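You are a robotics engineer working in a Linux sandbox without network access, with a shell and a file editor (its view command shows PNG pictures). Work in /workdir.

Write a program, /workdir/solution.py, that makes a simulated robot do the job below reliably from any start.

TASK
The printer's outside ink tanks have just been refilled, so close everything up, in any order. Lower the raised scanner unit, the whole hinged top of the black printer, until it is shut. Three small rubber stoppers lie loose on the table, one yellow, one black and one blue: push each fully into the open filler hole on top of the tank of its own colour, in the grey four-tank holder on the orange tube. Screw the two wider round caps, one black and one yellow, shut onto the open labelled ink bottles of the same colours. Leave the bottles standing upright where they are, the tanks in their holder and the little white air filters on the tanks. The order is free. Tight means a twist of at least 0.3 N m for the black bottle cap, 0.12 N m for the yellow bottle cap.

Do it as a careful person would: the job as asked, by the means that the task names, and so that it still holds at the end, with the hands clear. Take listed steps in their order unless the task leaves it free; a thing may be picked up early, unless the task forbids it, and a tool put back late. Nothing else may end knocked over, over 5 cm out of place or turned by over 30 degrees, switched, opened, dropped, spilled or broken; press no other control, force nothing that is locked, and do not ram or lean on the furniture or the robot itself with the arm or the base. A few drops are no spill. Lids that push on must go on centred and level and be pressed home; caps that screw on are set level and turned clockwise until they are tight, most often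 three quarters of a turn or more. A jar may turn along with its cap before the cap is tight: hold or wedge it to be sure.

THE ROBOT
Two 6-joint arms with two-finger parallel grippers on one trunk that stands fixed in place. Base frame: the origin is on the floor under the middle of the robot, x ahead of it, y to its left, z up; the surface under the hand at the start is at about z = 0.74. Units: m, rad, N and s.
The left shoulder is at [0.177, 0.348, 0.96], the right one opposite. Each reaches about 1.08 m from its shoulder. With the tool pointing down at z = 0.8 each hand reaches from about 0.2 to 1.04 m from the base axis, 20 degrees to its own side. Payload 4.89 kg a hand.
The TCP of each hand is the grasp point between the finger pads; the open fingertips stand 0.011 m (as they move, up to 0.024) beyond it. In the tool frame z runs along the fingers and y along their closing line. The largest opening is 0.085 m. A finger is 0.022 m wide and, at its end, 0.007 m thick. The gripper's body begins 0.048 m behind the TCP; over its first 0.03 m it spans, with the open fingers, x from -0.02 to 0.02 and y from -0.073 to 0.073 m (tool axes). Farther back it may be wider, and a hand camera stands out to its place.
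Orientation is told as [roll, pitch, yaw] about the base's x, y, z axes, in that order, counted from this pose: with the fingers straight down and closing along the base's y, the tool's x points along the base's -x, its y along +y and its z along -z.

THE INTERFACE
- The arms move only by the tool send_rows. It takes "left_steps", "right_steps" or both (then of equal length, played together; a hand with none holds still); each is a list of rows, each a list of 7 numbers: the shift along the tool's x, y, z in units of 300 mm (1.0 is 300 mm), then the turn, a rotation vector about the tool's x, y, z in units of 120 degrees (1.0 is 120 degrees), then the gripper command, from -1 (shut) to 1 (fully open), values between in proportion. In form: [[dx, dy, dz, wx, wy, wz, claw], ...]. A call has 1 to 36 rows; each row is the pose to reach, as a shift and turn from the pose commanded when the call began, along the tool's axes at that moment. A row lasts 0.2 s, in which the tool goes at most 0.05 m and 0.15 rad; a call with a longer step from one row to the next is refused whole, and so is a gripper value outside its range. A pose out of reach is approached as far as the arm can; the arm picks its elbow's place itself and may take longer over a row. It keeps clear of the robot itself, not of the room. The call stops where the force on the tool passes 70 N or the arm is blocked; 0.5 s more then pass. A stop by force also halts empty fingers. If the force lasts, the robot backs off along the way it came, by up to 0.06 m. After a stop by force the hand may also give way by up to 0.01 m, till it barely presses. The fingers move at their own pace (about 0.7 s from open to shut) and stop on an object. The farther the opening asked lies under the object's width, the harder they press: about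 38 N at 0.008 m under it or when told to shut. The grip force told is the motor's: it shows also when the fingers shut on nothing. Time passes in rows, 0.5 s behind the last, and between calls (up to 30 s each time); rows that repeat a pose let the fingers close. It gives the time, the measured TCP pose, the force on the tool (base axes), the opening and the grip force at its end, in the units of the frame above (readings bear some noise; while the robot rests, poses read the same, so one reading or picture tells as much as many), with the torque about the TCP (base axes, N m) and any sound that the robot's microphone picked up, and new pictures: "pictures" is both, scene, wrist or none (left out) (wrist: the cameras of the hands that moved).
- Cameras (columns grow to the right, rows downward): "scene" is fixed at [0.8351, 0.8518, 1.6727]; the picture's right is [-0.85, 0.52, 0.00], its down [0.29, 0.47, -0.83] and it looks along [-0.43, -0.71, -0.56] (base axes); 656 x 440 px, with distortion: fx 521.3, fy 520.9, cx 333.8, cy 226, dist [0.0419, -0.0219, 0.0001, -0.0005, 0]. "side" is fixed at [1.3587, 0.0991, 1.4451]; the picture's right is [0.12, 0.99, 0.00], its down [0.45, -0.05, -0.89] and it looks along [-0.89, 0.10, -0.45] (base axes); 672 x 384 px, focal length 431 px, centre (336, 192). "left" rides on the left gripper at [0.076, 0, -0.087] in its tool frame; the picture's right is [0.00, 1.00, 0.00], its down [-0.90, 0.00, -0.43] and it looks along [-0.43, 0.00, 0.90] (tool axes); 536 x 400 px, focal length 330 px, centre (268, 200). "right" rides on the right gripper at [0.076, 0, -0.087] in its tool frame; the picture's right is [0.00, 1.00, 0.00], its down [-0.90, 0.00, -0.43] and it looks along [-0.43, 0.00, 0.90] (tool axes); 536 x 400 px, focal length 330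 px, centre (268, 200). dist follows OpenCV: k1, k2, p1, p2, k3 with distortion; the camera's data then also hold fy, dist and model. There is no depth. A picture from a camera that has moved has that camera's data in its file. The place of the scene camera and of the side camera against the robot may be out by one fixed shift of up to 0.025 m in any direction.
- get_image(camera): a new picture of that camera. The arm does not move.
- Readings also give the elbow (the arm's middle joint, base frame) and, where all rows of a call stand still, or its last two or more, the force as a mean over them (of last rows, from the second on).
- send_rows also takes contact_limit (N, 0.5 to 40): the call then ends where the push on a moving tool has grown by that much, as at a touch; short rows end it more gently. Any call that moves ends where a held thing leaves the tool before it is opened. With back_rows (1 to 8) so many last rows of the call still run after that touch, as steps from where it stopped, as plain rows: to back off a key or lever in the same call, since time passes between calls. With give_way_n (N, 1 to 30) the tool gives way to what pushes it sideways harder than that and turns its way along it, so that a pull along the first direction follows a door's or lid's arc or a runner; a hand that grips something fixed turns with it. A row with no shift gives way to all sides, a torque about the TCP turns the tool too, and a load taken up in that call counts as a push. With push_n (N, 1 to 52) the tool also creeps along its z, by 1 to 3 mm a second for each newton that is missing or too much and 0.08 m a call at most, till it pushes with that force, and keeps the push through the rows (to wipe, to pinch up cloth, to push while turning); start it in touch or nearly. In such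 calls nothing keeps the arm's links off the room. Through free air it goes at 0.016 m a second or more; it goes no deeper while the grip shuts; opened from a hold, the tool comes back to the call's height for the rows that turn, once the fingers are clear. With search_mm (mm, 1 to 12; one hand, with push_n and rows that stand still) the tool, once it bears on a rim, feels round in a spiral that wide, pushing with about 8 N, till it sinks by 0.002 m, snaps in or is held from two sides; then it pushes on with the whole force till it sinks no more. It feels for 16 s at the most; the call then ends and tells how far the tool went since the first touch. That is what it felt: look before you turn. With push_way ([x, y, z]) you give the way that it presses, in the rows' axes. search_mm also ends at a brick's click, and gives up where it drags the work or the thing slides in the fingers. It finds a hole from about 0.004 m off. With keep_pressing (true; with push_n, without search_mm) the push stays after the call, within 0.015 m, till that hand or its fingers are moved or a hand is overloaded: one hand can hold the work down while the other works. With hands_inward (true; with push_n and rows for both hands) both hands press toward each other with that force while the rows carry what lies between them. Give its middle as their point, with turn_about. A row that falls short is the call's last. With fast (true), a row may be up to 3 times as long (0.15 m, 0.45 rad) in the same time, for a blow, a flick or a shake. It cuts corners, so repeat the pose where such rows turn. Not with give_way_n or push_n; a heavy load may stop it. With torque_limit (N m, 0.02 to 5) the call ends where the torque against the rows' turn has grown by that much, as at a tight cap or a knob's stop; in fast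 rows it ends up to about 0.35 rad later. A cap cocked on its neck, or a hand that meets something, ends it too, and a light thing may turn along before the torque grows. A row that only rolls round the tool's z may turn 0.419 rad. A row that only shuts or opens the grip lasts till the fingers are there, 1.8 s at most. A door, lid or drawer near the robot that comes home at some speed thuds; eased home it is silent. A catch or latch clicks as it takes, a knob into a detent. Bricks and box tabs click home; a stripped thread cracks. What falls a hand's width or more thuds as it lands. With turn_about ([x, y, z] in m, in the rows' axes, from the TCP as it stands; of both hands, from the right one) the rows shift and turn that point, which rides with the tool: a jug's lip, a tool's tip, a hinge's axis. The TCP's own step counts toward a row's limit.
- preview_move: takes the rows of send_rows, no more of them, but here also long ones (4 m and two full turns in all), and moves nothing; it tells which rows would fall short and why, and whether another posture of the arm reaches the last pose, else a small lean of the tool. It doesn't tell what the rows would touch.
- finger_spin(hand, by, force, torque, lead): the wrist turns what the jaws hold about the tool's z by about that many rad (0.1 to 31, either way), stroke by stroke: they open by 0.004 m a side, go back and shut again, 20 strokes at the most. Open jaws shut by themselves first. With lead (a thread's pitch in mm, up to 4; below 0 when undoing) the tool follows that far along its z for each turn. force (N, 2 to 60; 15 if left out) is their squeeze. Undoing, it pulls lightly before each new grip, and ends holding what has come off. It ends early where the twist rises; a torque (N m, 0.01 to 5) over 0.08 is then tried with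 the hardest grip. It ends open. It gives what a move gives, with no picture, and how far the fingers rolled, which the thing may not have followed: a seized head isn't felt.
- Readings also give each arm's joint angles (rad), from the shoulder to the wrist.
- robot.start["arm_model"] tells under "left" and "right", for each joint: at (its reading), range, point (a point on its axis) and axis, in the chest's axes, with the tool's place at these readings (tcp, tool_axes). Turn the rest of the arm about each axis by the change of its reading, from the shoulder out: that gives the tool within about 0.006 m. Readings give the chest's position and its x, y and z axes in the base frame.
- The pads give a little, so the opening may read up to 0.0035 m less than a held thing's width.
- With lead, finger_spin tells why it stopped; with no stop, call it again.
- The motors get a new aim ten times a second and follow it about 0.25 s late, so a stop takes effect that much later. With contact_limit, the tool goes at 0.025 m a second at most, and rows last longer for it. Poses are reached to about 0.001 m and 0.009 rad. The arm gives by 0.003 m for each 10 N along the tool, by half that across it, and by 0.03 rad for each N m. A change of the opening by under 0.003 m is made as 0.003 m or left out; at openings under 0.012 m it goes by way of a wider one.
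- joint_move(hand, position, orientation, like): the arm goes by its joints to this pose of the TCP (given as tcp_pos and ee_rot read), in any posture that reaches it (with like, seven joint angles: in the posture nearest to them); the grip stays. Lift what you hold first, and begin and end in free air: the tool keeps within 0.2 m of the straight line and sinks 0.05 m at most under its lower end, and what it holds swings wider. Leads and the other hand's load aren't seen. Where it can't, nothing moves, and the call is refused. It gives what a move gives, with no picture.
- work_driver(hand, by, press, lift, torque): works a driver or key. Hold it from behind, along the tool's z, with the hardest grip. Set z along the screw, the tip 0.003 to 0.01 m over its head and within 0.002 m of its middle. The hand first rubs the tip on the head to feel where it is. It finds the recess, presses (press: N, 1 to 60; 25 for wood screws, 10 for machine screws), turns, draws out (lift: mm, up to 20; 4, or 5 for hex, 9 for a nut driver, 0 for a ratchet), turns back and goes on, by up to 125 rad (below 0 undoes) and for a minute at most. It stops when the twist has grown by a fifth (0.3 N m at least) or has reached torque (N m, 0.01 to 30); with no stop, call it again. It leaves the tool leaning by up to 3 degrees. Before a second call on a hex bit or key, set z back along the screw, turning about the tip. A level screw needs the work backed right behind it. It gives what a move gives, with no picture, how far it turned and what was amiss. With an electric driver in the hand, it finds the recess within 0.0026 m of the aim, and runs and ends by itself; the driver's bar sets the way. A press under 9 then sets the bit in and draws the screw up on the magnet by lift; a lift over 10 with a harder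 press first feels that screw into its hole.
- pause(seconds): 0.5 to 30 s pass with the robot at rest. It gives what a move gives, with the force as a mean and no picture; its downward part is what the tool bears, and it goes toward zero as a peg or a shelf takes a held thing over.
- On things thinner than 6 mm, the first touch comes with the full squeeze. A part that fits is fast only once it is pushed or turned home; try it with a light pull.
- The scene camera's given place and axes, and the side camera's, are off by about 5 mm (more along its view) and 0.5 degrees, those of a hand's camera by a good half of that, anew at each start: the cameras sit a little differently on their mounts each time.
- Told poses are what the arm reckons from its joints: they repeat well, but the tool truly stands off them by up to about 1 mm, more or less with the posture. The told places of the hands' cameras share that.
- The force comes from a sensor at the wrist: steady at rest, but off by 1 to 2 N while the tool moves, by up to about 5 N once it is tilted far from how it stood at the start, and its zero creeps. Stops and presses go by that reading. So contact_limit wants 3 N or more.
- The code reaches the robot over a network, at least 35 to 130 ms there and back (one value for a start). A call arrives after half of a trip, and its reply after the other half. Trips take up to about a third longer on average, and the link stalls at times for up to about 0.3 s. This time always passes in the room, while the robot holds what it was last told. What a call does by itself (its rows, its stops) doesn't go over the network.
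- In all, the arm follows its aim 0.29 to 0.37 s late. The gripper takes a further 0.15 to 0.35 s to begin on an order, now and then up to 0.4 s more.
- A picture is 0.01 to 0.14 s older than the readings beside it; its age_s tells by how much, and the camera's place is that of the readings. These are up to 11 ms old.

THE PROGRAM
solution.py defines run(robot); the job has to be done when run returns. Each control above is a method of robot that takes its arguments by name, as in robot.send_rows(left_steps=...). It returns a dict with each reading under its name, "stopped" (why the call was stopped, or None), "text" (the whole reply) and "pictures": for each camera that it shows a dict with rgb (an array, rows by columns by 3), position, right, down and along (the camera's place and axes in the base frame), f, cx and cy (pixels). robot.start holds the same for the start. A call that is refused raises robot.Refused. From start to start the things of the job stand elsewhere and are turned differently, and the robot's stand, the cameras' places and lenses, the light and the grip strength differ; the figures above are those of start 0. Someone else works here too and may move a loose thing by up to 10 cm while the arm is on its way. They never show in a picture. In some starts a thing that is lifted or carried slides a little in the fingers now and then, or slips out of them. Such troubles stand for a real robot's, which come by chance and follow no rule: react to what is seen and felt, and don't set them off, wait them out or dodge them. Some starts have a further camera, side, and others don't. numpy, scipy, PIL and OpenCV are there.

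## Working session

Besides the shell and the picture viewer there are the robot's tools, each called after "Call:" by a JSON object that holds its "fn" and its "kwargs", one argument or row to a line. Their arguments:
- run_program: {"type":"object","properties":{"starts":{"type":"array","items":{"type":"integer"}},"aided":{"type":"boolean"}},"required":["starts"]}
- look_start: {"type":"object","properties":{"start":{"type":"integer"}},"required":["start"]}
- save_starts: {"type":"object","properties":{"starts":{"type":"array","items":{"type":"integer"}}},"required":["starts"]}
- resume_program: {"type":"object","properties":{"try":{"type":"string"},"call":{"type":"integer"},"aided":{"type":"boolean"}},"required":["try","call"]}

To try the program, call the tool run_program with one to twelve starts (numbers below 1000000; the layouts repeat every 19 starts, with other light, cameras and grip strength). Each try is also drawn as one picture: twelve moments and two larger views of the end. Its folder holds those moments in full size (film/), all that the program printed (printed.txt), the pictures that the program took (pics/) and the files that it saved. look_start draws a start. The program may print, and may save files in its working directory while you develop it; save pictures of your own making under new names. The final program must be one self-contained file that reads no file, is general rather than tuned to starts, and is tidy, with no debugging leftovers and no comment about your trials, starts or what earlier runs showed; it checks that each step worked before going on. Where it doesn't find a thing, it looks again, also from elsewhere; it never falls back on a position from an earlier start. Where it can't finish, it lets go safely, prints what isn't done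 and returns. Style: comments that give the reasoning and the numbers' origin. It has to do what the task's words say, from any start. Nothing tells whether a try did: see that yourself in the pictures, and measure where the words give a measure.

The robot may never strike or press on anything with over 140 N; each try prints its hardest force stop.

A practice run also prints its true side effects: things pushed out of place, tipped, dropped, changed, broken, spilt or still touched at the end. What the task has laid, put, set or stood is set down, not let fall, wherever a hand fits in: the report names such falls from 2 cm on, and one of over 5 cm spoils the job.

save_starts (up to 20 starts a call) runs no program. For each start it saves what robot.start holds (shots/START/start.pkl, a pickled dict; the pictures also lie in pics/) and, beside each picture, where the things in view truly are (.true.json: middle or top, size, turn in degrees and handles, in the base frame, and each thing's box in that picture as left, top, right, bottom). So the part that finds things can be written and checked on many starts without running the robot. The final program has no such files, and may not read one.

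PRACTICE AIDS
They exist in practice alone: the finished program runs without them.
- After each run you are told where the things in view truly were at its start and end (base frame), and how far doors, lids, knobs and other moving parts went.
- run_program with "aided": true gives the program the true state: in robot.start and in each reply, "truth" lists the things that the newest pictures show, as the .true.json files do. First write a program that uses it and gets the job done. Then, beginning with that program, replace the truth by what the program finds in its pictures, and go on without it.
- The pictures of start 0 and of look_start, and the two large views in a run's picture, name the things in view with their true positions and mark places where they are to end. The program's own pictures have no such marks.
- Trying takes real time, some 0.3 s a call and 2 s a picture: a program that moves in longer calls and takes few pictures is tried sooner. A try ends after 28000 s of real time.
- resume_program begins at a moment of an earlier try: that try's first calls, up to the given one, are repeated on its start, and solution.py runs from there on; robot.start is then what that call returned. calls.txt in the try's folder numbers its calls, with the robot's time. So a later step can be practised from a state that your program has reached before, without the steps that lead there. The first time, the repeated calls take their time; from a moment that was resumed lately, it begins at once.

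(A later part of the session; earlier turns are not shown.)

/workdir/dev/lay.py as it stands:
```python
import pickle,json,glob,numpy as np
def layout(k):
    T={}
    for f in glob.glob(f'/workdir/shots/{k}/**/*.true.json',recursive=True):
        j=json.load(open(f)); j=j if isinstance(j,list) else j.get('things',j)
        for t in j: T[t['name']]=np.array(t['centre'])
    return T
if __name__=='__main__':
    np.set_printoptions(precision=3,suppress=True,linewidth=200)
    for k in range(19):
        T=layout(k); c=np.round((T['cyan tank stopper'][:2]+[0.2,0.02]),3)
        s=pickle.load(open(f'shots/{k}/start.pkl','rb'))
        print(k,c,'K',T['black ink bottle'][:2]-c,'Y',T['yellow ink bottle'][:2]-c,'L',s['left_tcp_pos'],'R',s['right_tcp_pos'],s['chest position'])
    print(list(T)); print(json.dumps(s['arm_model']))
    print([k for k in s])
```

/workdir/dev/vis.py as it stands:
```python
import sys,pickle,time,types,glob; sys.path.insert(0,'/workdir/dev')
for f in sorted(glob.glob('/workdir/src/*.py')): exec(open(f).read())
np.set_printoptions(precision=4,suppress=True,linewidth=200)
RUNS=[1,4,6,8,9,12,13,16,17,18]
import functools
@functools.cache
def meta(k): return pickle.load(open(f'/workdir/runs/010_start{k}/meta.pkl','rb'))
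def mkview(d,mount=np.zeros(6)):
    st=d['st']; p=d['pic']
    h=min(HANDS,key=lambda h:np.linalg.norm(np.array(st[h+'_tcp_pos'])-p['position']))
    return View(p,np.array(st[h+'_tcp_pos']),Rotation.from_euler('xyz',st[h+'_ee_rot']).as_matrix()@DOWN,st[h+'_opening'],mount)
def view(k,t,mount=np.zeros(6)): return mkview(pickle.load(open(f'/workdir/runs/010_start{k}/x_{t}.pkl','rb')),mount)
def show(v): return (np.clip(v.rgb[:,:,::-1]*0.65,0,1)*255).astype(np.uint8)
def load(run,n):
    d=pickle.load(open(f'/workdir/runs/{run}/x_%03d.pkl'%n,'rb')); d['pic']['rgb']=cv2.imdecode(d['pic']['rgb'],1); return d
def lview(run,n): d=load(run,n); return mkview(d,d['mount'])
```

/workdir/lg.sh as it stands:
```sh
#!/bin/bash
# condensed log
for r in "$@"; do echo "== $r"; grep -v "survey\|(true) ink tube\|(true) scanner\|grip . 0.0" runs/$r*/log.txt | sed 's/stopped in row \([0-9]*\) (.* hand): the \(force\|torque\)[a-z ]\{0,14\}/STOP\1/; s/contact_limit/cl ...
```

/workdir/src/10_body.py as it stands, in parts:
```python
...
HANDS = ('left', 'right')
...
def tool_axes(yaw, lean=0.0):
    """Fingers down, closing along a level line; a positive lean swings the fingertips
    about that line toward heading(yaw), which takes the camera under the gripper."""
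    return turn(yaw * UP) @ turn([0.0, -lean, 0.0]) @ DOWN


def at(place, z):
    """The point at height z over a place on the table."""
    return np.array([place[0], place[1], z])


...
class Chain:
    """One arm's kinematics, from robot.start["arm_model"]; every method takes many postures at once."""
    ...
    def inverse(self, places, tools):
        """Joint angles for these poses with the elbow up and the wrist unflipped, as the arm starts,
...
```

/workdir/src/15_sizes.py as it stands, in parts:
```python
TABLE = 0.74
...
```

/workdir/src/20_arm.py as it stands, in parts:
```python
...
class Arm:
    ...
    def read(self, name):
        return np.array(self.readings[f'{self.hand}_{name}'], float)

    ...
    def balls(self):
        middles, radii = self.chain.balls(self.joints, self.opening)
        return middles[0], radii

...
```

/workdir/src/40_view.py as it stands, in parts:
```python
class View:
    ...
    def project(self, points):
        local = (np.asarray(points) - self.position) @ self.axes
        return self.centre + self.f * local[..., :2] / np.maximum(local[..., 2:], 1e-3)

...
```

Call:
{"fn": "resume_program", "kwargs": {
  "try": "023_start23",
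  "call": 68,
  "aided": true
}}

```text
start 23: the program ran to its end; ended at 126 s after 25 calls; force stops 0; side effects: none; picture: runs/027_start23/film.png
truly, at the start (base frame, m): scanner unit middle [0.904, 0.239, 0.987], turned to 31.3 degrees (shut 0.0, open 50.0); cyan tank stopper middle [0.28, -0.05, 0.748], turned -90.0 degrees; cyan ink tank middle [0.502, -0.052, 0.782], turned -90.0 degrees; yellow tank stopper middle [0.32, 0.02, 0.748], turned -90.0 degrees; yellow ink tank middle [0.457, -0.008, 0.782], turned -90.0 degrees; black tank stopper middle [0.34, -0.11, 0.748], turned -90.0 degrees; black ink tank middle [0.457, -0.052, 0.782], turned -90.0 degrees; black ink bottle middle [0.45, -0.416, 0.801], turned 173.0 degrees; yellow ink bottle middle [0.42, 0.111, 0.801], turned -169.0 degrees
truly, at the end (base frame, m): scanner unit middle [0.904, 0.239, 0.987], turned to 31.3 degrees (shut 0.0, open 50.0); cyan tank stopper middle [0.502, -0.052, 0.825], turned -95.0 degrees; cyan ink tank middle [0.502, -0.052, 0.782], turned -90.0 degrees; yellow tank stopper middle [0.32, 0.02, 0.748], turned -90.0 degrees; yellow ink tank middle [0.458, -0.008, 0.782], turned -90.0 degrees; black tank stopper middle [0.458, -0.051, 0.825], turned -85.0 degrees; black ink tank middle [0.458, -0.051, 0.782], turned -90.0 degrees; black ink bottle middle [0.45, -0.416, 0.801], turned 173.0 degrees; yellow ink bottle middle [0.42, 0.111, 0.801], turned -169.0 degrees; air filter middle [0.469, -0.041, 0.83], turned -90.0 degrees; air filter middle [0.491, -0.042, 0.83], turned -90.0 degrees; air filter middle [0.469, -0.018, 0.83], turned -90.0 degrees; air filter middle [0.492, -0.018, 0.83], turned -90.0 degrees; magenta tank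 stopper middle [0.503, -0.008, 0.825], turned -90.0 degrees; magenta ink tank middle [0.503, -0.008, 0.782], turned -90.0 degrees; ink tank holder middle [0.48, -0.03, 0.746], turned -90.0 degrees
truly, parts that move: scanner unit turns from 0 (shut) to 50 (open) degrees: 31.3 at the start, 31.3 to 31.3 on the way, 31.3 at the end; spray bottle trigger turns from 0 (shut) to 20 (open) degrees: -0 at the start, -0 to -0 on the way, -0 at the end
start 101.2 [ 0.4556 -0.0553  0.9199] [-0.5 -0.3 -0.4] 0.0036 31.6 {'tank': ([0.458, -0.051, 0.892], 2), 'ink ': ([0.458, -0.052, 0.782], 0)} ['taken']
over 103.5 [ 0.4523 -0.0524  0.8627] [-0.3 -0.1  0.1] 0.004 32.1  []
push [0.0038, 0, 0] 105.7 [ 0.4523 -0.0535  0.8563] [ 0.1 -0.1 10.4] 0.004 32.2 {'tank': ([0.455, -0.049, 0.829], 2), 'ink ': ([0.458, -0.052, 0.782], 0)} []
up 106.8 [ 0.4525 -0.0528  0.861 ] [ 0.1  0.1 -0.3] 0.004 31.9  []
over 107.8 [ 0.4571 -0.0534  0.8631] [-0.7 -0.6 -0.3] 0.004 32.1  []
push [0, 0.003, 0] 110.0 [ 0.4572 -0.054   0.8593] [-0.7 -0.8  7.9] 0.0043 32.2 {'tank': ([0.461, -0.049, 0.833], 8), 'ink ': ([0.459, -0.052, 0.783], 2)} []
up 111.1 [ 0.4574 -0.053   0.8641] [ 0.  -0.3  0. ] 0.004 32.3  []
over 112.1 [ 0.4531 -0.055   0.863 ] [ 0.2 -0.2 -0.6] 0.004 32.1  []
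push [0.0022, 0, 0] 114.3 [ 0.4543 -0.0557  0.8558] [ 0.7 -0.4  7.3] 0.004 33.0 {'tank': ([0.457, -0.051, 0.826], 3), 'ink ': ([0.458, -0.052, 0.782], 1)} []
up 115.4 [ 0.4535 -0.0549  0.8598] [ 0.7 -0.3 -0.5] 0.004 32.4  []
over 116.4 [ 0.4547 -0.0549  0.8639] [ 0.4 -0.1 -0.7] 0.004 31.6  []
push [0.0012, 0, 0] 118.6 [ 0.4554 -0.0556  0.8522] [-0.4 -1.4  8.4] 0.004 32.2 {'tank': ([0.458, -0.051, 0.825], 3), 'ink ': ([0.458, -0.052, 0.782], 0)} []
14 120.3 [ 0.4557 -0.056   0.8516] [-0.6 -1.2 13.3] 0.004 32.0 {'tank': ([0.458, -0.052, 0.825], 2), 'ink ': ([0.458, -0.052, 0.782], 0)} ['heard: snap']
4 122.0 [ 0.4555 -0.0555  0.8518] [ 0.4 -1.3  5.3] 0.004 32.1 {'tank': ([0.458, -0.051, 0.825], 2), 'ink ': ([0.458, -0.051, 0.782], 0)} []
open 124.2 [ 0.4556 -0.0555  0.8519] [ 0.1 -0.1  0. ] 0.0099 0.1 {'tank': ([0.458, -0.051, 0.825], 0), 'ink ': ([0.458, -0.051, 0.782], 0)} []
up 125.4 [ 0.454 -0.055  0.87 ] [ 0.3 -0.2 -0.7] 0.0099 0.1 {'tank': ([0.458, -0.051, 0.825], 0), 'ink ': ([0.458, -0.051, 0.782], 0)} []
```

```bash
cd /workdir && cat runs/023_start24/printed.txt | head -30; ./lg.sh 023_start24 | grep -A22 "PLUG cyan" | sed -n 24,70p; python - <<'E'
import sys; sys.path.insert(0,'dev')
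exec(open('dev/vis.py').read())
import os
fs=sorted(int(f[2:5]) for f in os.listdir('runs/023_start24') if f.startswith('x_'))
ims=[]
for n in fs:
    d=load('023_start24',n)
    t=[t for t in d['truth'] if t['name']=='cyan tank stopper']
    if not t or n<38: continue
    t=t[0]; v=lview('023_start24',n)
    if v.position[2]>1.05 or np.linalg.norm(np.array(t['centre'])[:2]-d['st']['left_tcp_pos'][:2])>0.09: continue
    c=v.project(np.array(t['centre'])).astype(int)
    if len(ims)<12:
        im=cv2.copyMakeBorder(show(v),150,150,150,150,0)[c[1]+150-30:c[1]+150+30,c[0]+150-30:c[0]+150+30]
        ims.append(cv2.resize(im,None,fx=4,fy=4,interpolation=cv2.INTER_CUBIC)); print(n,t)
cv2.imwrite('v/a.png',np.vstack([np.hstack(ims[i:i+6]) for i in (0,6)]))
E
```

```text
the blue stopper: the cyan stopper has slipped
the blue stopper: the fingers did not get hold of the cyan stopper
the blue stopper: the fingers did not get hold of the cyan stopper
the blue stopper: the fingers did not get hold of the cyan stopper
the blue stopper: the fingers did not get hold of the cyan stopper
Not done: the blue stopper
--
 456.3 #270 PLUG cyan
 462.9 #273 (true) black bottle cap [0.39, -0.303, 0.859] tilt 0 [0.851, 0.867]
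 471.2 #277 fit 3 miss 0.61 shift [0.0, -0.3]
 471.2 #277 measured left cyan stopper [0.414, -0.1034] err [-1.0, -0.4] tab 81 mount [-0.6, -0.9, -0.5, 0.9, 1.2, 0.3]
 478.2 #283 tanks [[0.0, -0.5], [-0.6, 1.3], [-0.8, -0.7], [-1.1, 1.1]] turn 0.009 [0.56, 0.51, 0.68, 0.55]
 478.2 #283 PICK left cyan stopper
 480.8 #285 fit 1 miss 0.50 shift [-0.7, 0.1]
 483.6 #287 l {'cl': 7} [ 0.4147 -0.0997 0.7765] yaw 2.98 F [ 0.2 -0.9 3.1] Tz 0.02 op 0.016 
 485.0 #288 grip l 0 -> 0.0 [ 0.4146 -0.0995 0.7779] [-0.1 -1.6 6.6]
 486.9 #289 TROUBLE the fingers did not get hold of the cyan stopper
 486.9 #289 RECOVER
 495.8 #293 (true) cyan tank stopper [0.416, -0.098, 0.745] tilt 145 [0.731, 0.76]
 495.8 #293 (true) yellow bottle cap [0.366, 0.293, 0.859] tilt 0 [0.851, 0.867]
 505.0 #300 PLUG cyan
 522.6 #308 fit 3 miss 0.37 shift [-1.2, -0.7]
 522.6 #308 measured left cyan stopper [0.4155, -0.0986] err [-0.5, -0.6] tab -170 mount [-0.6, -0.9, -0.4, 0.8, 1.3, 0.4]
 529.3 #314 tanks [[0.0, -0.3], [-0.4, 1.4], [-0.9, -0.6], [-1.1, 1.1]] turn 0.006 [0.56, 0.55, 0.65, 0.56]
 529.3 #314 PICK left cyan stopper
 532.9 #316 fit 1 miss 0.42 shift [-0.2, -0.6]
 535.7 #318 l {'cl': 7} [ 0.4115 -0.0997 0.7769] yaw -1.40 F [-0.6 1.1 4.9] Tz 0.03 op 0.0157 
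 537.1 #319 grip l 0 -> 0.0 [ 0.4113 -0.1002 0.7782] [-0.4 -1.4 4.4]
 538.8 #320 TROUBLE the fingers did not get hold of the cyan stopper
 538.8 #320 RECOVER
 552.6 #330 PLUG cyan
 570.0 #338 fit 3 miss 0.44 shift [-1.2, -0.7]
 570.0 #338 measured left cyan stopper [0.4127, -0.0999] err [-1.3, 0.1] tab -162 mount [-0.6, -0.9, -0.4, 0.8, 1.4, 0.5]
 576.9 #344 tanks [[0.1, -0.3], [-0.3, 1.4], [-0.6, -0.6], [-1.0, 1.1]] turn 0.007 [0.52, 0.54, 0.66, 0.54]
 576.9 #344 PICK left cyan stopper
 580.7 #346 fit 1 miss 0.36 shift [-0.2, -0.4]
 583.5 #348 l {'cl': 7} [ 0.408 -0.1009 0.7769] yaw -1.27 F [ 0. -0.4 3.8] Tz 0.05 op 0.0164 
 584.8 #349 l {} [ 0.4081 -0.1014 0.7785] yaw -1.26 F [-1.7 0.3 3.4] Tz 0.03 op 0.0 STOP1
 584.8 #349 grip l 0 -> 0.0 [ 0.4081 -0.1014 0.7785] [-1.7 0.3 3.4]
 586.0 #350 TROUBLE the fingers did not get hold of the cyan stopper
 586.0 #350 RECOVER
 599.6 #360 PLUG cyan
 618.2 #368 fit 3 miss 0.38 shift [-1.3, -1.1]
 618.2 #368 measured left cyan stopper [0.4118, -0.1009] err [-1.2, -0.9] tab 134 mount [-0.7, -0.9, -0.4, 0.8, 1.6, 0.5]
 626.0 #374 tanks [[0.4, -0.7], [-0.3, 1.3], [-0.7, -0.9], [-1.1, 1.0]] turn 0.009 [0.55, 0.49, 0.67, 0.52]
 626.0 #374 PICK left cyan stopper
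 628.6 #376 fit 1 miss 0.55 shift [-0.8, 0.1]
 631.3 #378 l {'cl': 7} [ 0.4088 -0.0984 0.7766] yaw -2.37 F [ 0.7 -0.5 2. ] Tz 0.01 op 0.0164 
 632.8 #379 grip l 0 -> 0.0 [ 0.4091 -0.0987 0.7784] [ 1.2 -0.4 5.4]
 634.7 #380 TROUBLE the fingers did not get hold of the cyan stopper
 634.7 #380 RECOVER
 640.6 #382 end; real 1032 s, cpu 22 s, 92 pictures
53 {'name': 'cyan tank stopper', 'centre': [0.415, -0.103, 0.745], 'size': [0.018, 0.018, 0.017], 'yaw': 81.0, 'tilt': 145, 'foot_top_z': [0.731, 0.76]}
61 {'name': 'cyan tank stopper', 'centre': [0.415, -0.103, 0.745], 'size': [0.018, 0.018, 0.017], 'yaw': 81.0, 'tilt': 145, 'foot_top_z': [0.731, 0.76]}
110 {'name': 'cyan tank stopper', 'centre': [0.415, -0.103, 0.745], 'size': [0.018, 0.018, 0.017], 'yaw': 81.0, 'tilt': 145, 'foot_top_z': [0.731, 0.76]}
112 {'name': 'cyan tank stopper', 'centre': [0.415, -0.103, 0.745], 'size': [0.018, 0.018, 0.017], 'yaw': 81.0, 'tilt': 145, 'foot_top_z': [0.731, 0.76]}
114 {'name': 'cyan tank stopper', 'centre': [0.415, -0.103, 0.745], 'size': [0.018, 0.018, 0.017], 'yaw': 81.0, 'tilt': 145, 'foot_top_z': [0.731, 0.76]}
122 {'name': 'cyan tank stopper', 'centre': [0.415, -0.103, 0.745], 'size': [0.018, 0.018, 0.017], 'yaw': 81.0, 'tilt': 145, 'foot_top_z': [0.731, 0.76]}
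273 {'name': 'cyan tank stopper', 'centre': [0.415, -0.103, 0.745], 'size': [0.018, 0.018, 0.017], 'yaw': 81.0, 'tilt': 145, 'foot_top_z': [0.731, 0.76]}
275 {'name': 'cyan tank stopper', 'centre': [0.415, -0.103, 0.745], 'size': [0.018, 0.018, 0.017], 'yaw': 81.0, 'tilt': 145, 'foot_top_z': [0.731, 0.76]}
277 {'name': 'cyan tank stopper', 'centre': [0.415, -0.103, 0.745], 'size': [0.018, 0.018, 0.017], 'yaw': 81.0, 'tilt': 145, 'foot_top_z': [0.731, 0.76]}
285 {'name': 'cyan tank stopper', 'centre': [0.415, -0.103, 0.745], 'size': [0.018, 0.018, 0.017], 'yaw': 81.0, 'tilt': 145, 'foot_top_z': [0.731, 0.76]}
304 {'name': 'cyan tank stopper', 'centre': [0.416, -0.098, 0.745], 'size': [0.018, 0.018, 0.017], 'yaw': 75.0, 'tilt': 145, 'foot_top_z': [0.731, 0.76]}
306 {'name': 'cyan tank stopper', 'centre': [0.416, -0.098, 0.745], 'size': [0.018, 0.018, 0.017], 'yaw': 75.0, 'tilt': 145, 'foot_top_z': [0.731, 0.76]}
```

View /workdir/v/a.png

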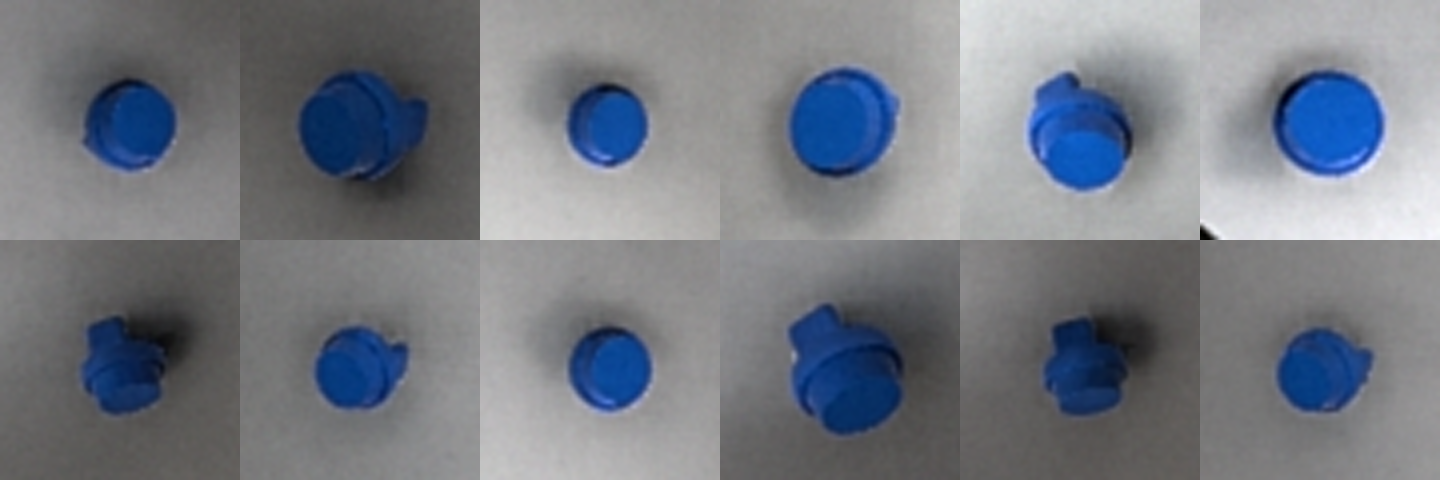

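```bash
cd /workdir && cat dev/mock.py | head -80; python - <<'E'
import sys; sys.path.insert(0,'dev')
exec(open('dev/vis.py').read())
st=pickle.load(open('shots/0/start.pkl','rb'))
for hand in HANDS:
  ch=Chain(st,hand); print(hand,ch.limits.round(2).tolist())
  for spot in ((0.33,0.0),(0.40,-0.1),(0.40,0.15),(0.30,0.2),(0.45,0)):
    yaws=np.radians(np.arange(-180,180,30))
    for lean in (-1.22,):
        tools=[tool_axes(y,lean) for y in yaws]
        q,room=ch.inverse([at(spot,TABLE+0.0103)-0.024*t[:,2] for t in tools],tools)
        m,r=ch.balls(q,0.03)
        fl=(m[...,2]-r-TABLE)[:,r>0.02].min(1)
        base=(np.maximum(m[...,0]-0.17,m[...,2]-0.8)-r).min(1)
        print(spot,' '.join('%4d:%s'%(np.degrees(y),'  -   ' if ro<0.03 else '%3d/%3d'%(f*1000,b*1000)) for y,ro,f,b in zip(yaws,room,fl,base)))
E
```

```text
exec(open('/workdir/dev/vis.py').read())
from lay import layout
class Refused(Exception): pass
class Mock:
    Refused=Refused
    def __init__(s,k,seed=None):
        s.start=pickle.load(open(f'/workdir/shots/{k}/start.pkl','rb')); T=layout(k); c=s.c=T['cyan tank stopper'][:2]+[0.2,0.02]
        s.P={n+' stopper':T[n+' tank stopper'][:2] for n in ('black','yellow','cyan')}; s.P['black cap']=c+[-0.2,-0.2]; s.P['yellow cap']=c+[-0.22,0.18]
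        s.A={'cyan stopper':-0.785,'black stopper':-2.356,'yellow stopper':2.356}
        s.B={n+' bottle':T[n+' ink bottle'][:2] for n in ('black','yellow')}
        if seed is not None:
            g=np.random.default_rng(seed)
            for n in s.P:
                for i in range(100):
                    p=s.P[n]+heading(g.uniform(0,6.28))[:2]*g.uniform(0.02,0.1)
                    if p[0]>c[0]-0.30 and np.abs(p-c).max()>0.075 and all(np.linalg.norm(p-b)>0.045 for b in s.B.values()) and all(np.linalg.norm(p-o)>0.035 for m,o in s.P.items() if m!=n): s.P[n]=p; break
                if n in s.A: s.A[n]=g.uniform(-3.14,3.14)
        s.ch={h:Chain(s.start,h) for h in HANDS}; s.rd={k:v for k,v in s.start.items() if k!='pictures'}; s.held={h:None for h in HANDS}; s.t=0; s.pics=0; s.turned={}; s.notes=[]; s.done=set()
        s.pose={h:(np.array(s.rd[h+'_tcp_pos']),Rotation.from_euler('xyz',s.rd[h+'_ee_rot']).as_matrix()@DOWN) for h in HANDS}; s.q={h:np.array(s.rd[h+'_joint angles'])[Chain.USED] for h in HANDS}
    def send_rows(s,left_steps=None,right_steps=None,**k):
        h='left' if left_steps else 'right'; rows=np.array(left_steps or right_steps); p0,R0=s.pose[h]; stopped=None
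        ps=p0+rows[:,:3]*0.3@R0.T; Rs=R0@turn(rows[:,3:6]*np.radians(120))
        dp=np.linalg.norm(np.diff(np.r_[[p0],ps],axis=0),axis=1); dR=turn_of(np.r_[[R0],Rs[:-1]].transpose(0,2,1)@Rs)
        pure=(dp<1e-5)&(np.abs(dR[:,:2]).max(1)<1e-4)
        if len(rows)>36 or dp.max()>0.05 or (np.linalg.norm(dR,axis=1)>np.where(pure,0.419,0.15)).any(): raise Refused(f'step {dp.max()} {np.linalg.norm(dR,axis=1).max()}')
        s.t+=0.6+(max(0.2*len(rows),dp.sum()/0.025) if 'contact_limit' in k else 0.2*len(rows))
        held=s.held[h]; p,R=ps[-1].copy(),Rs[-1]
        if 'contact_limit' in k:
            floor=0
            near_t=np.abs(p[:2]-s.c).max()<0.04; near_b=min(np.linalg.norm(p[:2]-b) for b in s.B.values())
            if p[0]>s.c[0]+0.15: floor=0.965
            elif held and held[0] in s.P: floor=0.8503 if near_t else 0.8805 if near_b<0.0013 else 0.8895 if near_b<0.02 else held[1]
            elif near_t: floor=0.8565
            if p[2]<floor: p[2]=floor; stopped='force'
        q,room=s.ch[h].inverse(ps,Rs); jump=np.abs(np.diff(np.r_[[s.q[h]],q],axis=0)).max()
        if room.min()<0 or jump>0.6: s.notes.append(f'{h} room {room.min():.2f} jump {jump:.2f} to {p.round(2)}')
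        s.q[h]=q[-1]; s.pose[h]=(p,R); op=(rows[-1,6]+1)/2*0.085; tz=0
        if held and op>held[2]+0.002:
            n=held[0]; s.held[h]=None
            if n in s.P:
                s.P[n]=(p+R@held[3])[:2]; d=R@held[4]; s.A[n]=np.arctan2(d[1],d[0])
                if p[2]>0.82: del s.P[n]
        elif not held and op<0.001:
            for n,x in list(s.P.items())+list(s.B.items()):
                if np.linalg.norm(x-p[:2])<0.008 and p[2]<(0.78 if n in s.P else 0.885):
                    w=0.0235 if 'cap' in n or p[2]>0.86 else 0.0405 if 'bottle' in n else 0.0037 if np.linalg.norm(x-p[:2])>0.003 else 0.0175
                    s.held[h]=(n,p[2],w,R.T@(at(x,p[2])-p),R.T@heading(s.A.get(n,0)))
        elif held and held[0] in s.B and p[2]>0.86:
            s.turned[held[0]]=s.turned.get(held[0],0)+dR[:,2].sum(); tz=max(0,s.turned[held[0]]-4.45)*1.4
            if 'torque_limit' in k and tz>0: R=R@turn(-tz/1.4*UP); s.pose[h]=(p,R); s.turned[held[0]]=4.45; tz=0; stopped='torque'; s.q[h]=s.ch[h].inverse(p,R)[0][0]
        if s.held[h]: op=s.held[h][2]
        q=s.q[h]; s.rd.update({h+'_tcp_pos':p,h+'_ee_rot':Rotation.from_matrix(R@DOWN).as_euler('xyz'),h+'_opening':op,h+'_joint angles':[*q[:2],0,*q[2:]],h+'_wrist_torque':[0,0,tz],'stopped':stopped,'text':'','clock':s.t})
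        return dict(s.rd)
def look(c): M.pics+=1; return c.arm
Camera.look=look
def fit(c,si,kind,place,angle=None):
    n=min(M.P,key=lambda n:np.linalg.norm(M.P[n]-place)); c.trained=True
    if angle is None and len(si)<3: M.notes.append(f'{n}: {len(si)} views')
    return 0.0003,M.P[n].copy(),M.A.get(n,0)
Camera.fit=fit
find_holder=lambda v:(0.6,M.c+0.002,0.0)
bottle_places=lambda v,c:[M.B[c+' bottle']+0.002]
loose_things=lambda v,c,d:[(2 if len(v)>4 or not int(sys.argv[2] if len(sys.argv)>2 else 0) else 1,n.split()[1],p+0.002) for n,p in M.P.items() if n.startswith(c)]
def bare_spots(v):
    g=level_grid((0.42,0),(0.16,0.3),0.01,0)[...,:2].reshape(-1,2); return g[(g[:,0]>M.c[0]-0.29)&(g[:,0]<M.c[0]-0.12)]
outline_near=lambda *a:1
def find_hole(v,c,*a):
    if len(v)==2 and c=='black': M.notes.append('tanks 2 views')
    return 0.6,M.c+tank_corner(c,0)
def find_neck(v,near,*a,**k):
    if len(v)==2: M.notes.append('neck 2 views')
    return 0.7,min(M.B.values(),key=lambda b:np.linalg.norm(b-near))
find_name_plate=lambda v:at(M.c+(0.284,0.275),1.087) if len(v)>1 else None
_ma=Job.move_aside
def ma(s,n,*a): M.notes.append('aside '+n); return _ma(s,n,*a)
Job.move_aside=ma
if __name__=='__main__':
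    ks=eval(sys.argv[1]); seed=int(sys.argv[2]) if len(sys.argv)>2 else None
    for k in ks:
        M=Mock(k,None if seed is None else seed*100+k); t0=time.time(); print(k,end=': ')
left [[-2.97, 2.97], [-1.66, 1.95], [0.03, 2.86], [-1.15, 4.76], [-2.97, 2.97], [-3.05, 3.05]]
(0.33, 0.0) -180:  -    -150:  -    -119: 17/  9  -90: 17/ 91  -59: 17/ 99  -29: 17/ 99    0: 17/ 99   29: 17/ 99   59: 17/ 99   90: 17/  2  119:  -     150:  -   
(0.4, -0.1) -180:  -    -150:  -    -119: 17/ 56  -90: 17/ 99  -59:  -     -29: 17/ 99    0: 17/ 99   29: 17/ 99   59: 17/ 99   90:-19/ 99  119:-47/ 12  150:-47/-74
(0.4, 0.15) -180:  -    -150:  -    -119:  -     -90: 17/ 99  -59: 17/ 99  -29: 17/ 99    0: 17/ 99   29: 17/ 99   59: 17/ 99   90: 17/ 65  119: 17/-34  150:  -   
(0.3, 0.2) -180:  -    -150:  -    -119: 17/ -6  -90: 17/ 61  -59: 17/ 99  -29: 17/ 99    0: 17/ 99   29: 17/ 99   59: 17/ 99   90: 17/ 59  119:  -     150:  -   
(0.45, 0) -180:-38/-70 -150:  -    -119:  -     -90: 17/ 99  -59: 17/ 99  -29: 17/ 99    0: 17/ 99   29: 17/ 99   59: 17/ 99   90: 17/ 99  119:-42/ 46  150:  -   
right [[-2.97, 2.97], [-1.66, 1.95], [0.03, 2.86], [-1.15, 4.76], [-2.97, 2.97], [-3.05, 3.05]]
(0.33, 0.0) -180:  -    -150:  -    -119:  -     -90: 17/  2  -59: 17/ 99  -29: 17/ 99    0: 17/ 99   29: 17/ 99   59: 17/ 99   90: 17/ 91  119: 17/  9  150:  -   
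(0.4, -0.1) -180:-40/-100 -150:  -    -119:  -     -90: 17/ 69  -59: 17/ 99  -29: 17/ 99    0: 17/ 99   29: 17/ 99   59: 17/ 99   90: 17/ 99  119:  -     150:  -   
(0.4, 0.15) -180:  -    -150:-47/-72 -119:-48/ 17  -90:-29/ 99  -59: 17/ 99  -29: 17/ 99    0: 17/ 99   29:  -      59:  -      90:  -     119: 17/ 57  150:  -   
(0.3, 0.2) -180:  -    -150:-44/-104 -119:  -     -90:-40/ 38  -59: 17/ 99  -29: 17/ 99    0: 17/ 99   29:  -      59:  -      90:  -     119: 17/ -6  150:  -   
(0.45, 0) -180:-38/-70 -150:  -    -119:-42/ 46  -90: 17/ 99  -59: 17/ 99  -29: 17/ 99    0: 17/ 99   29: 17/ 99   59: 17/ 99   90: 17/ 99  119:  -     150:  -   
```

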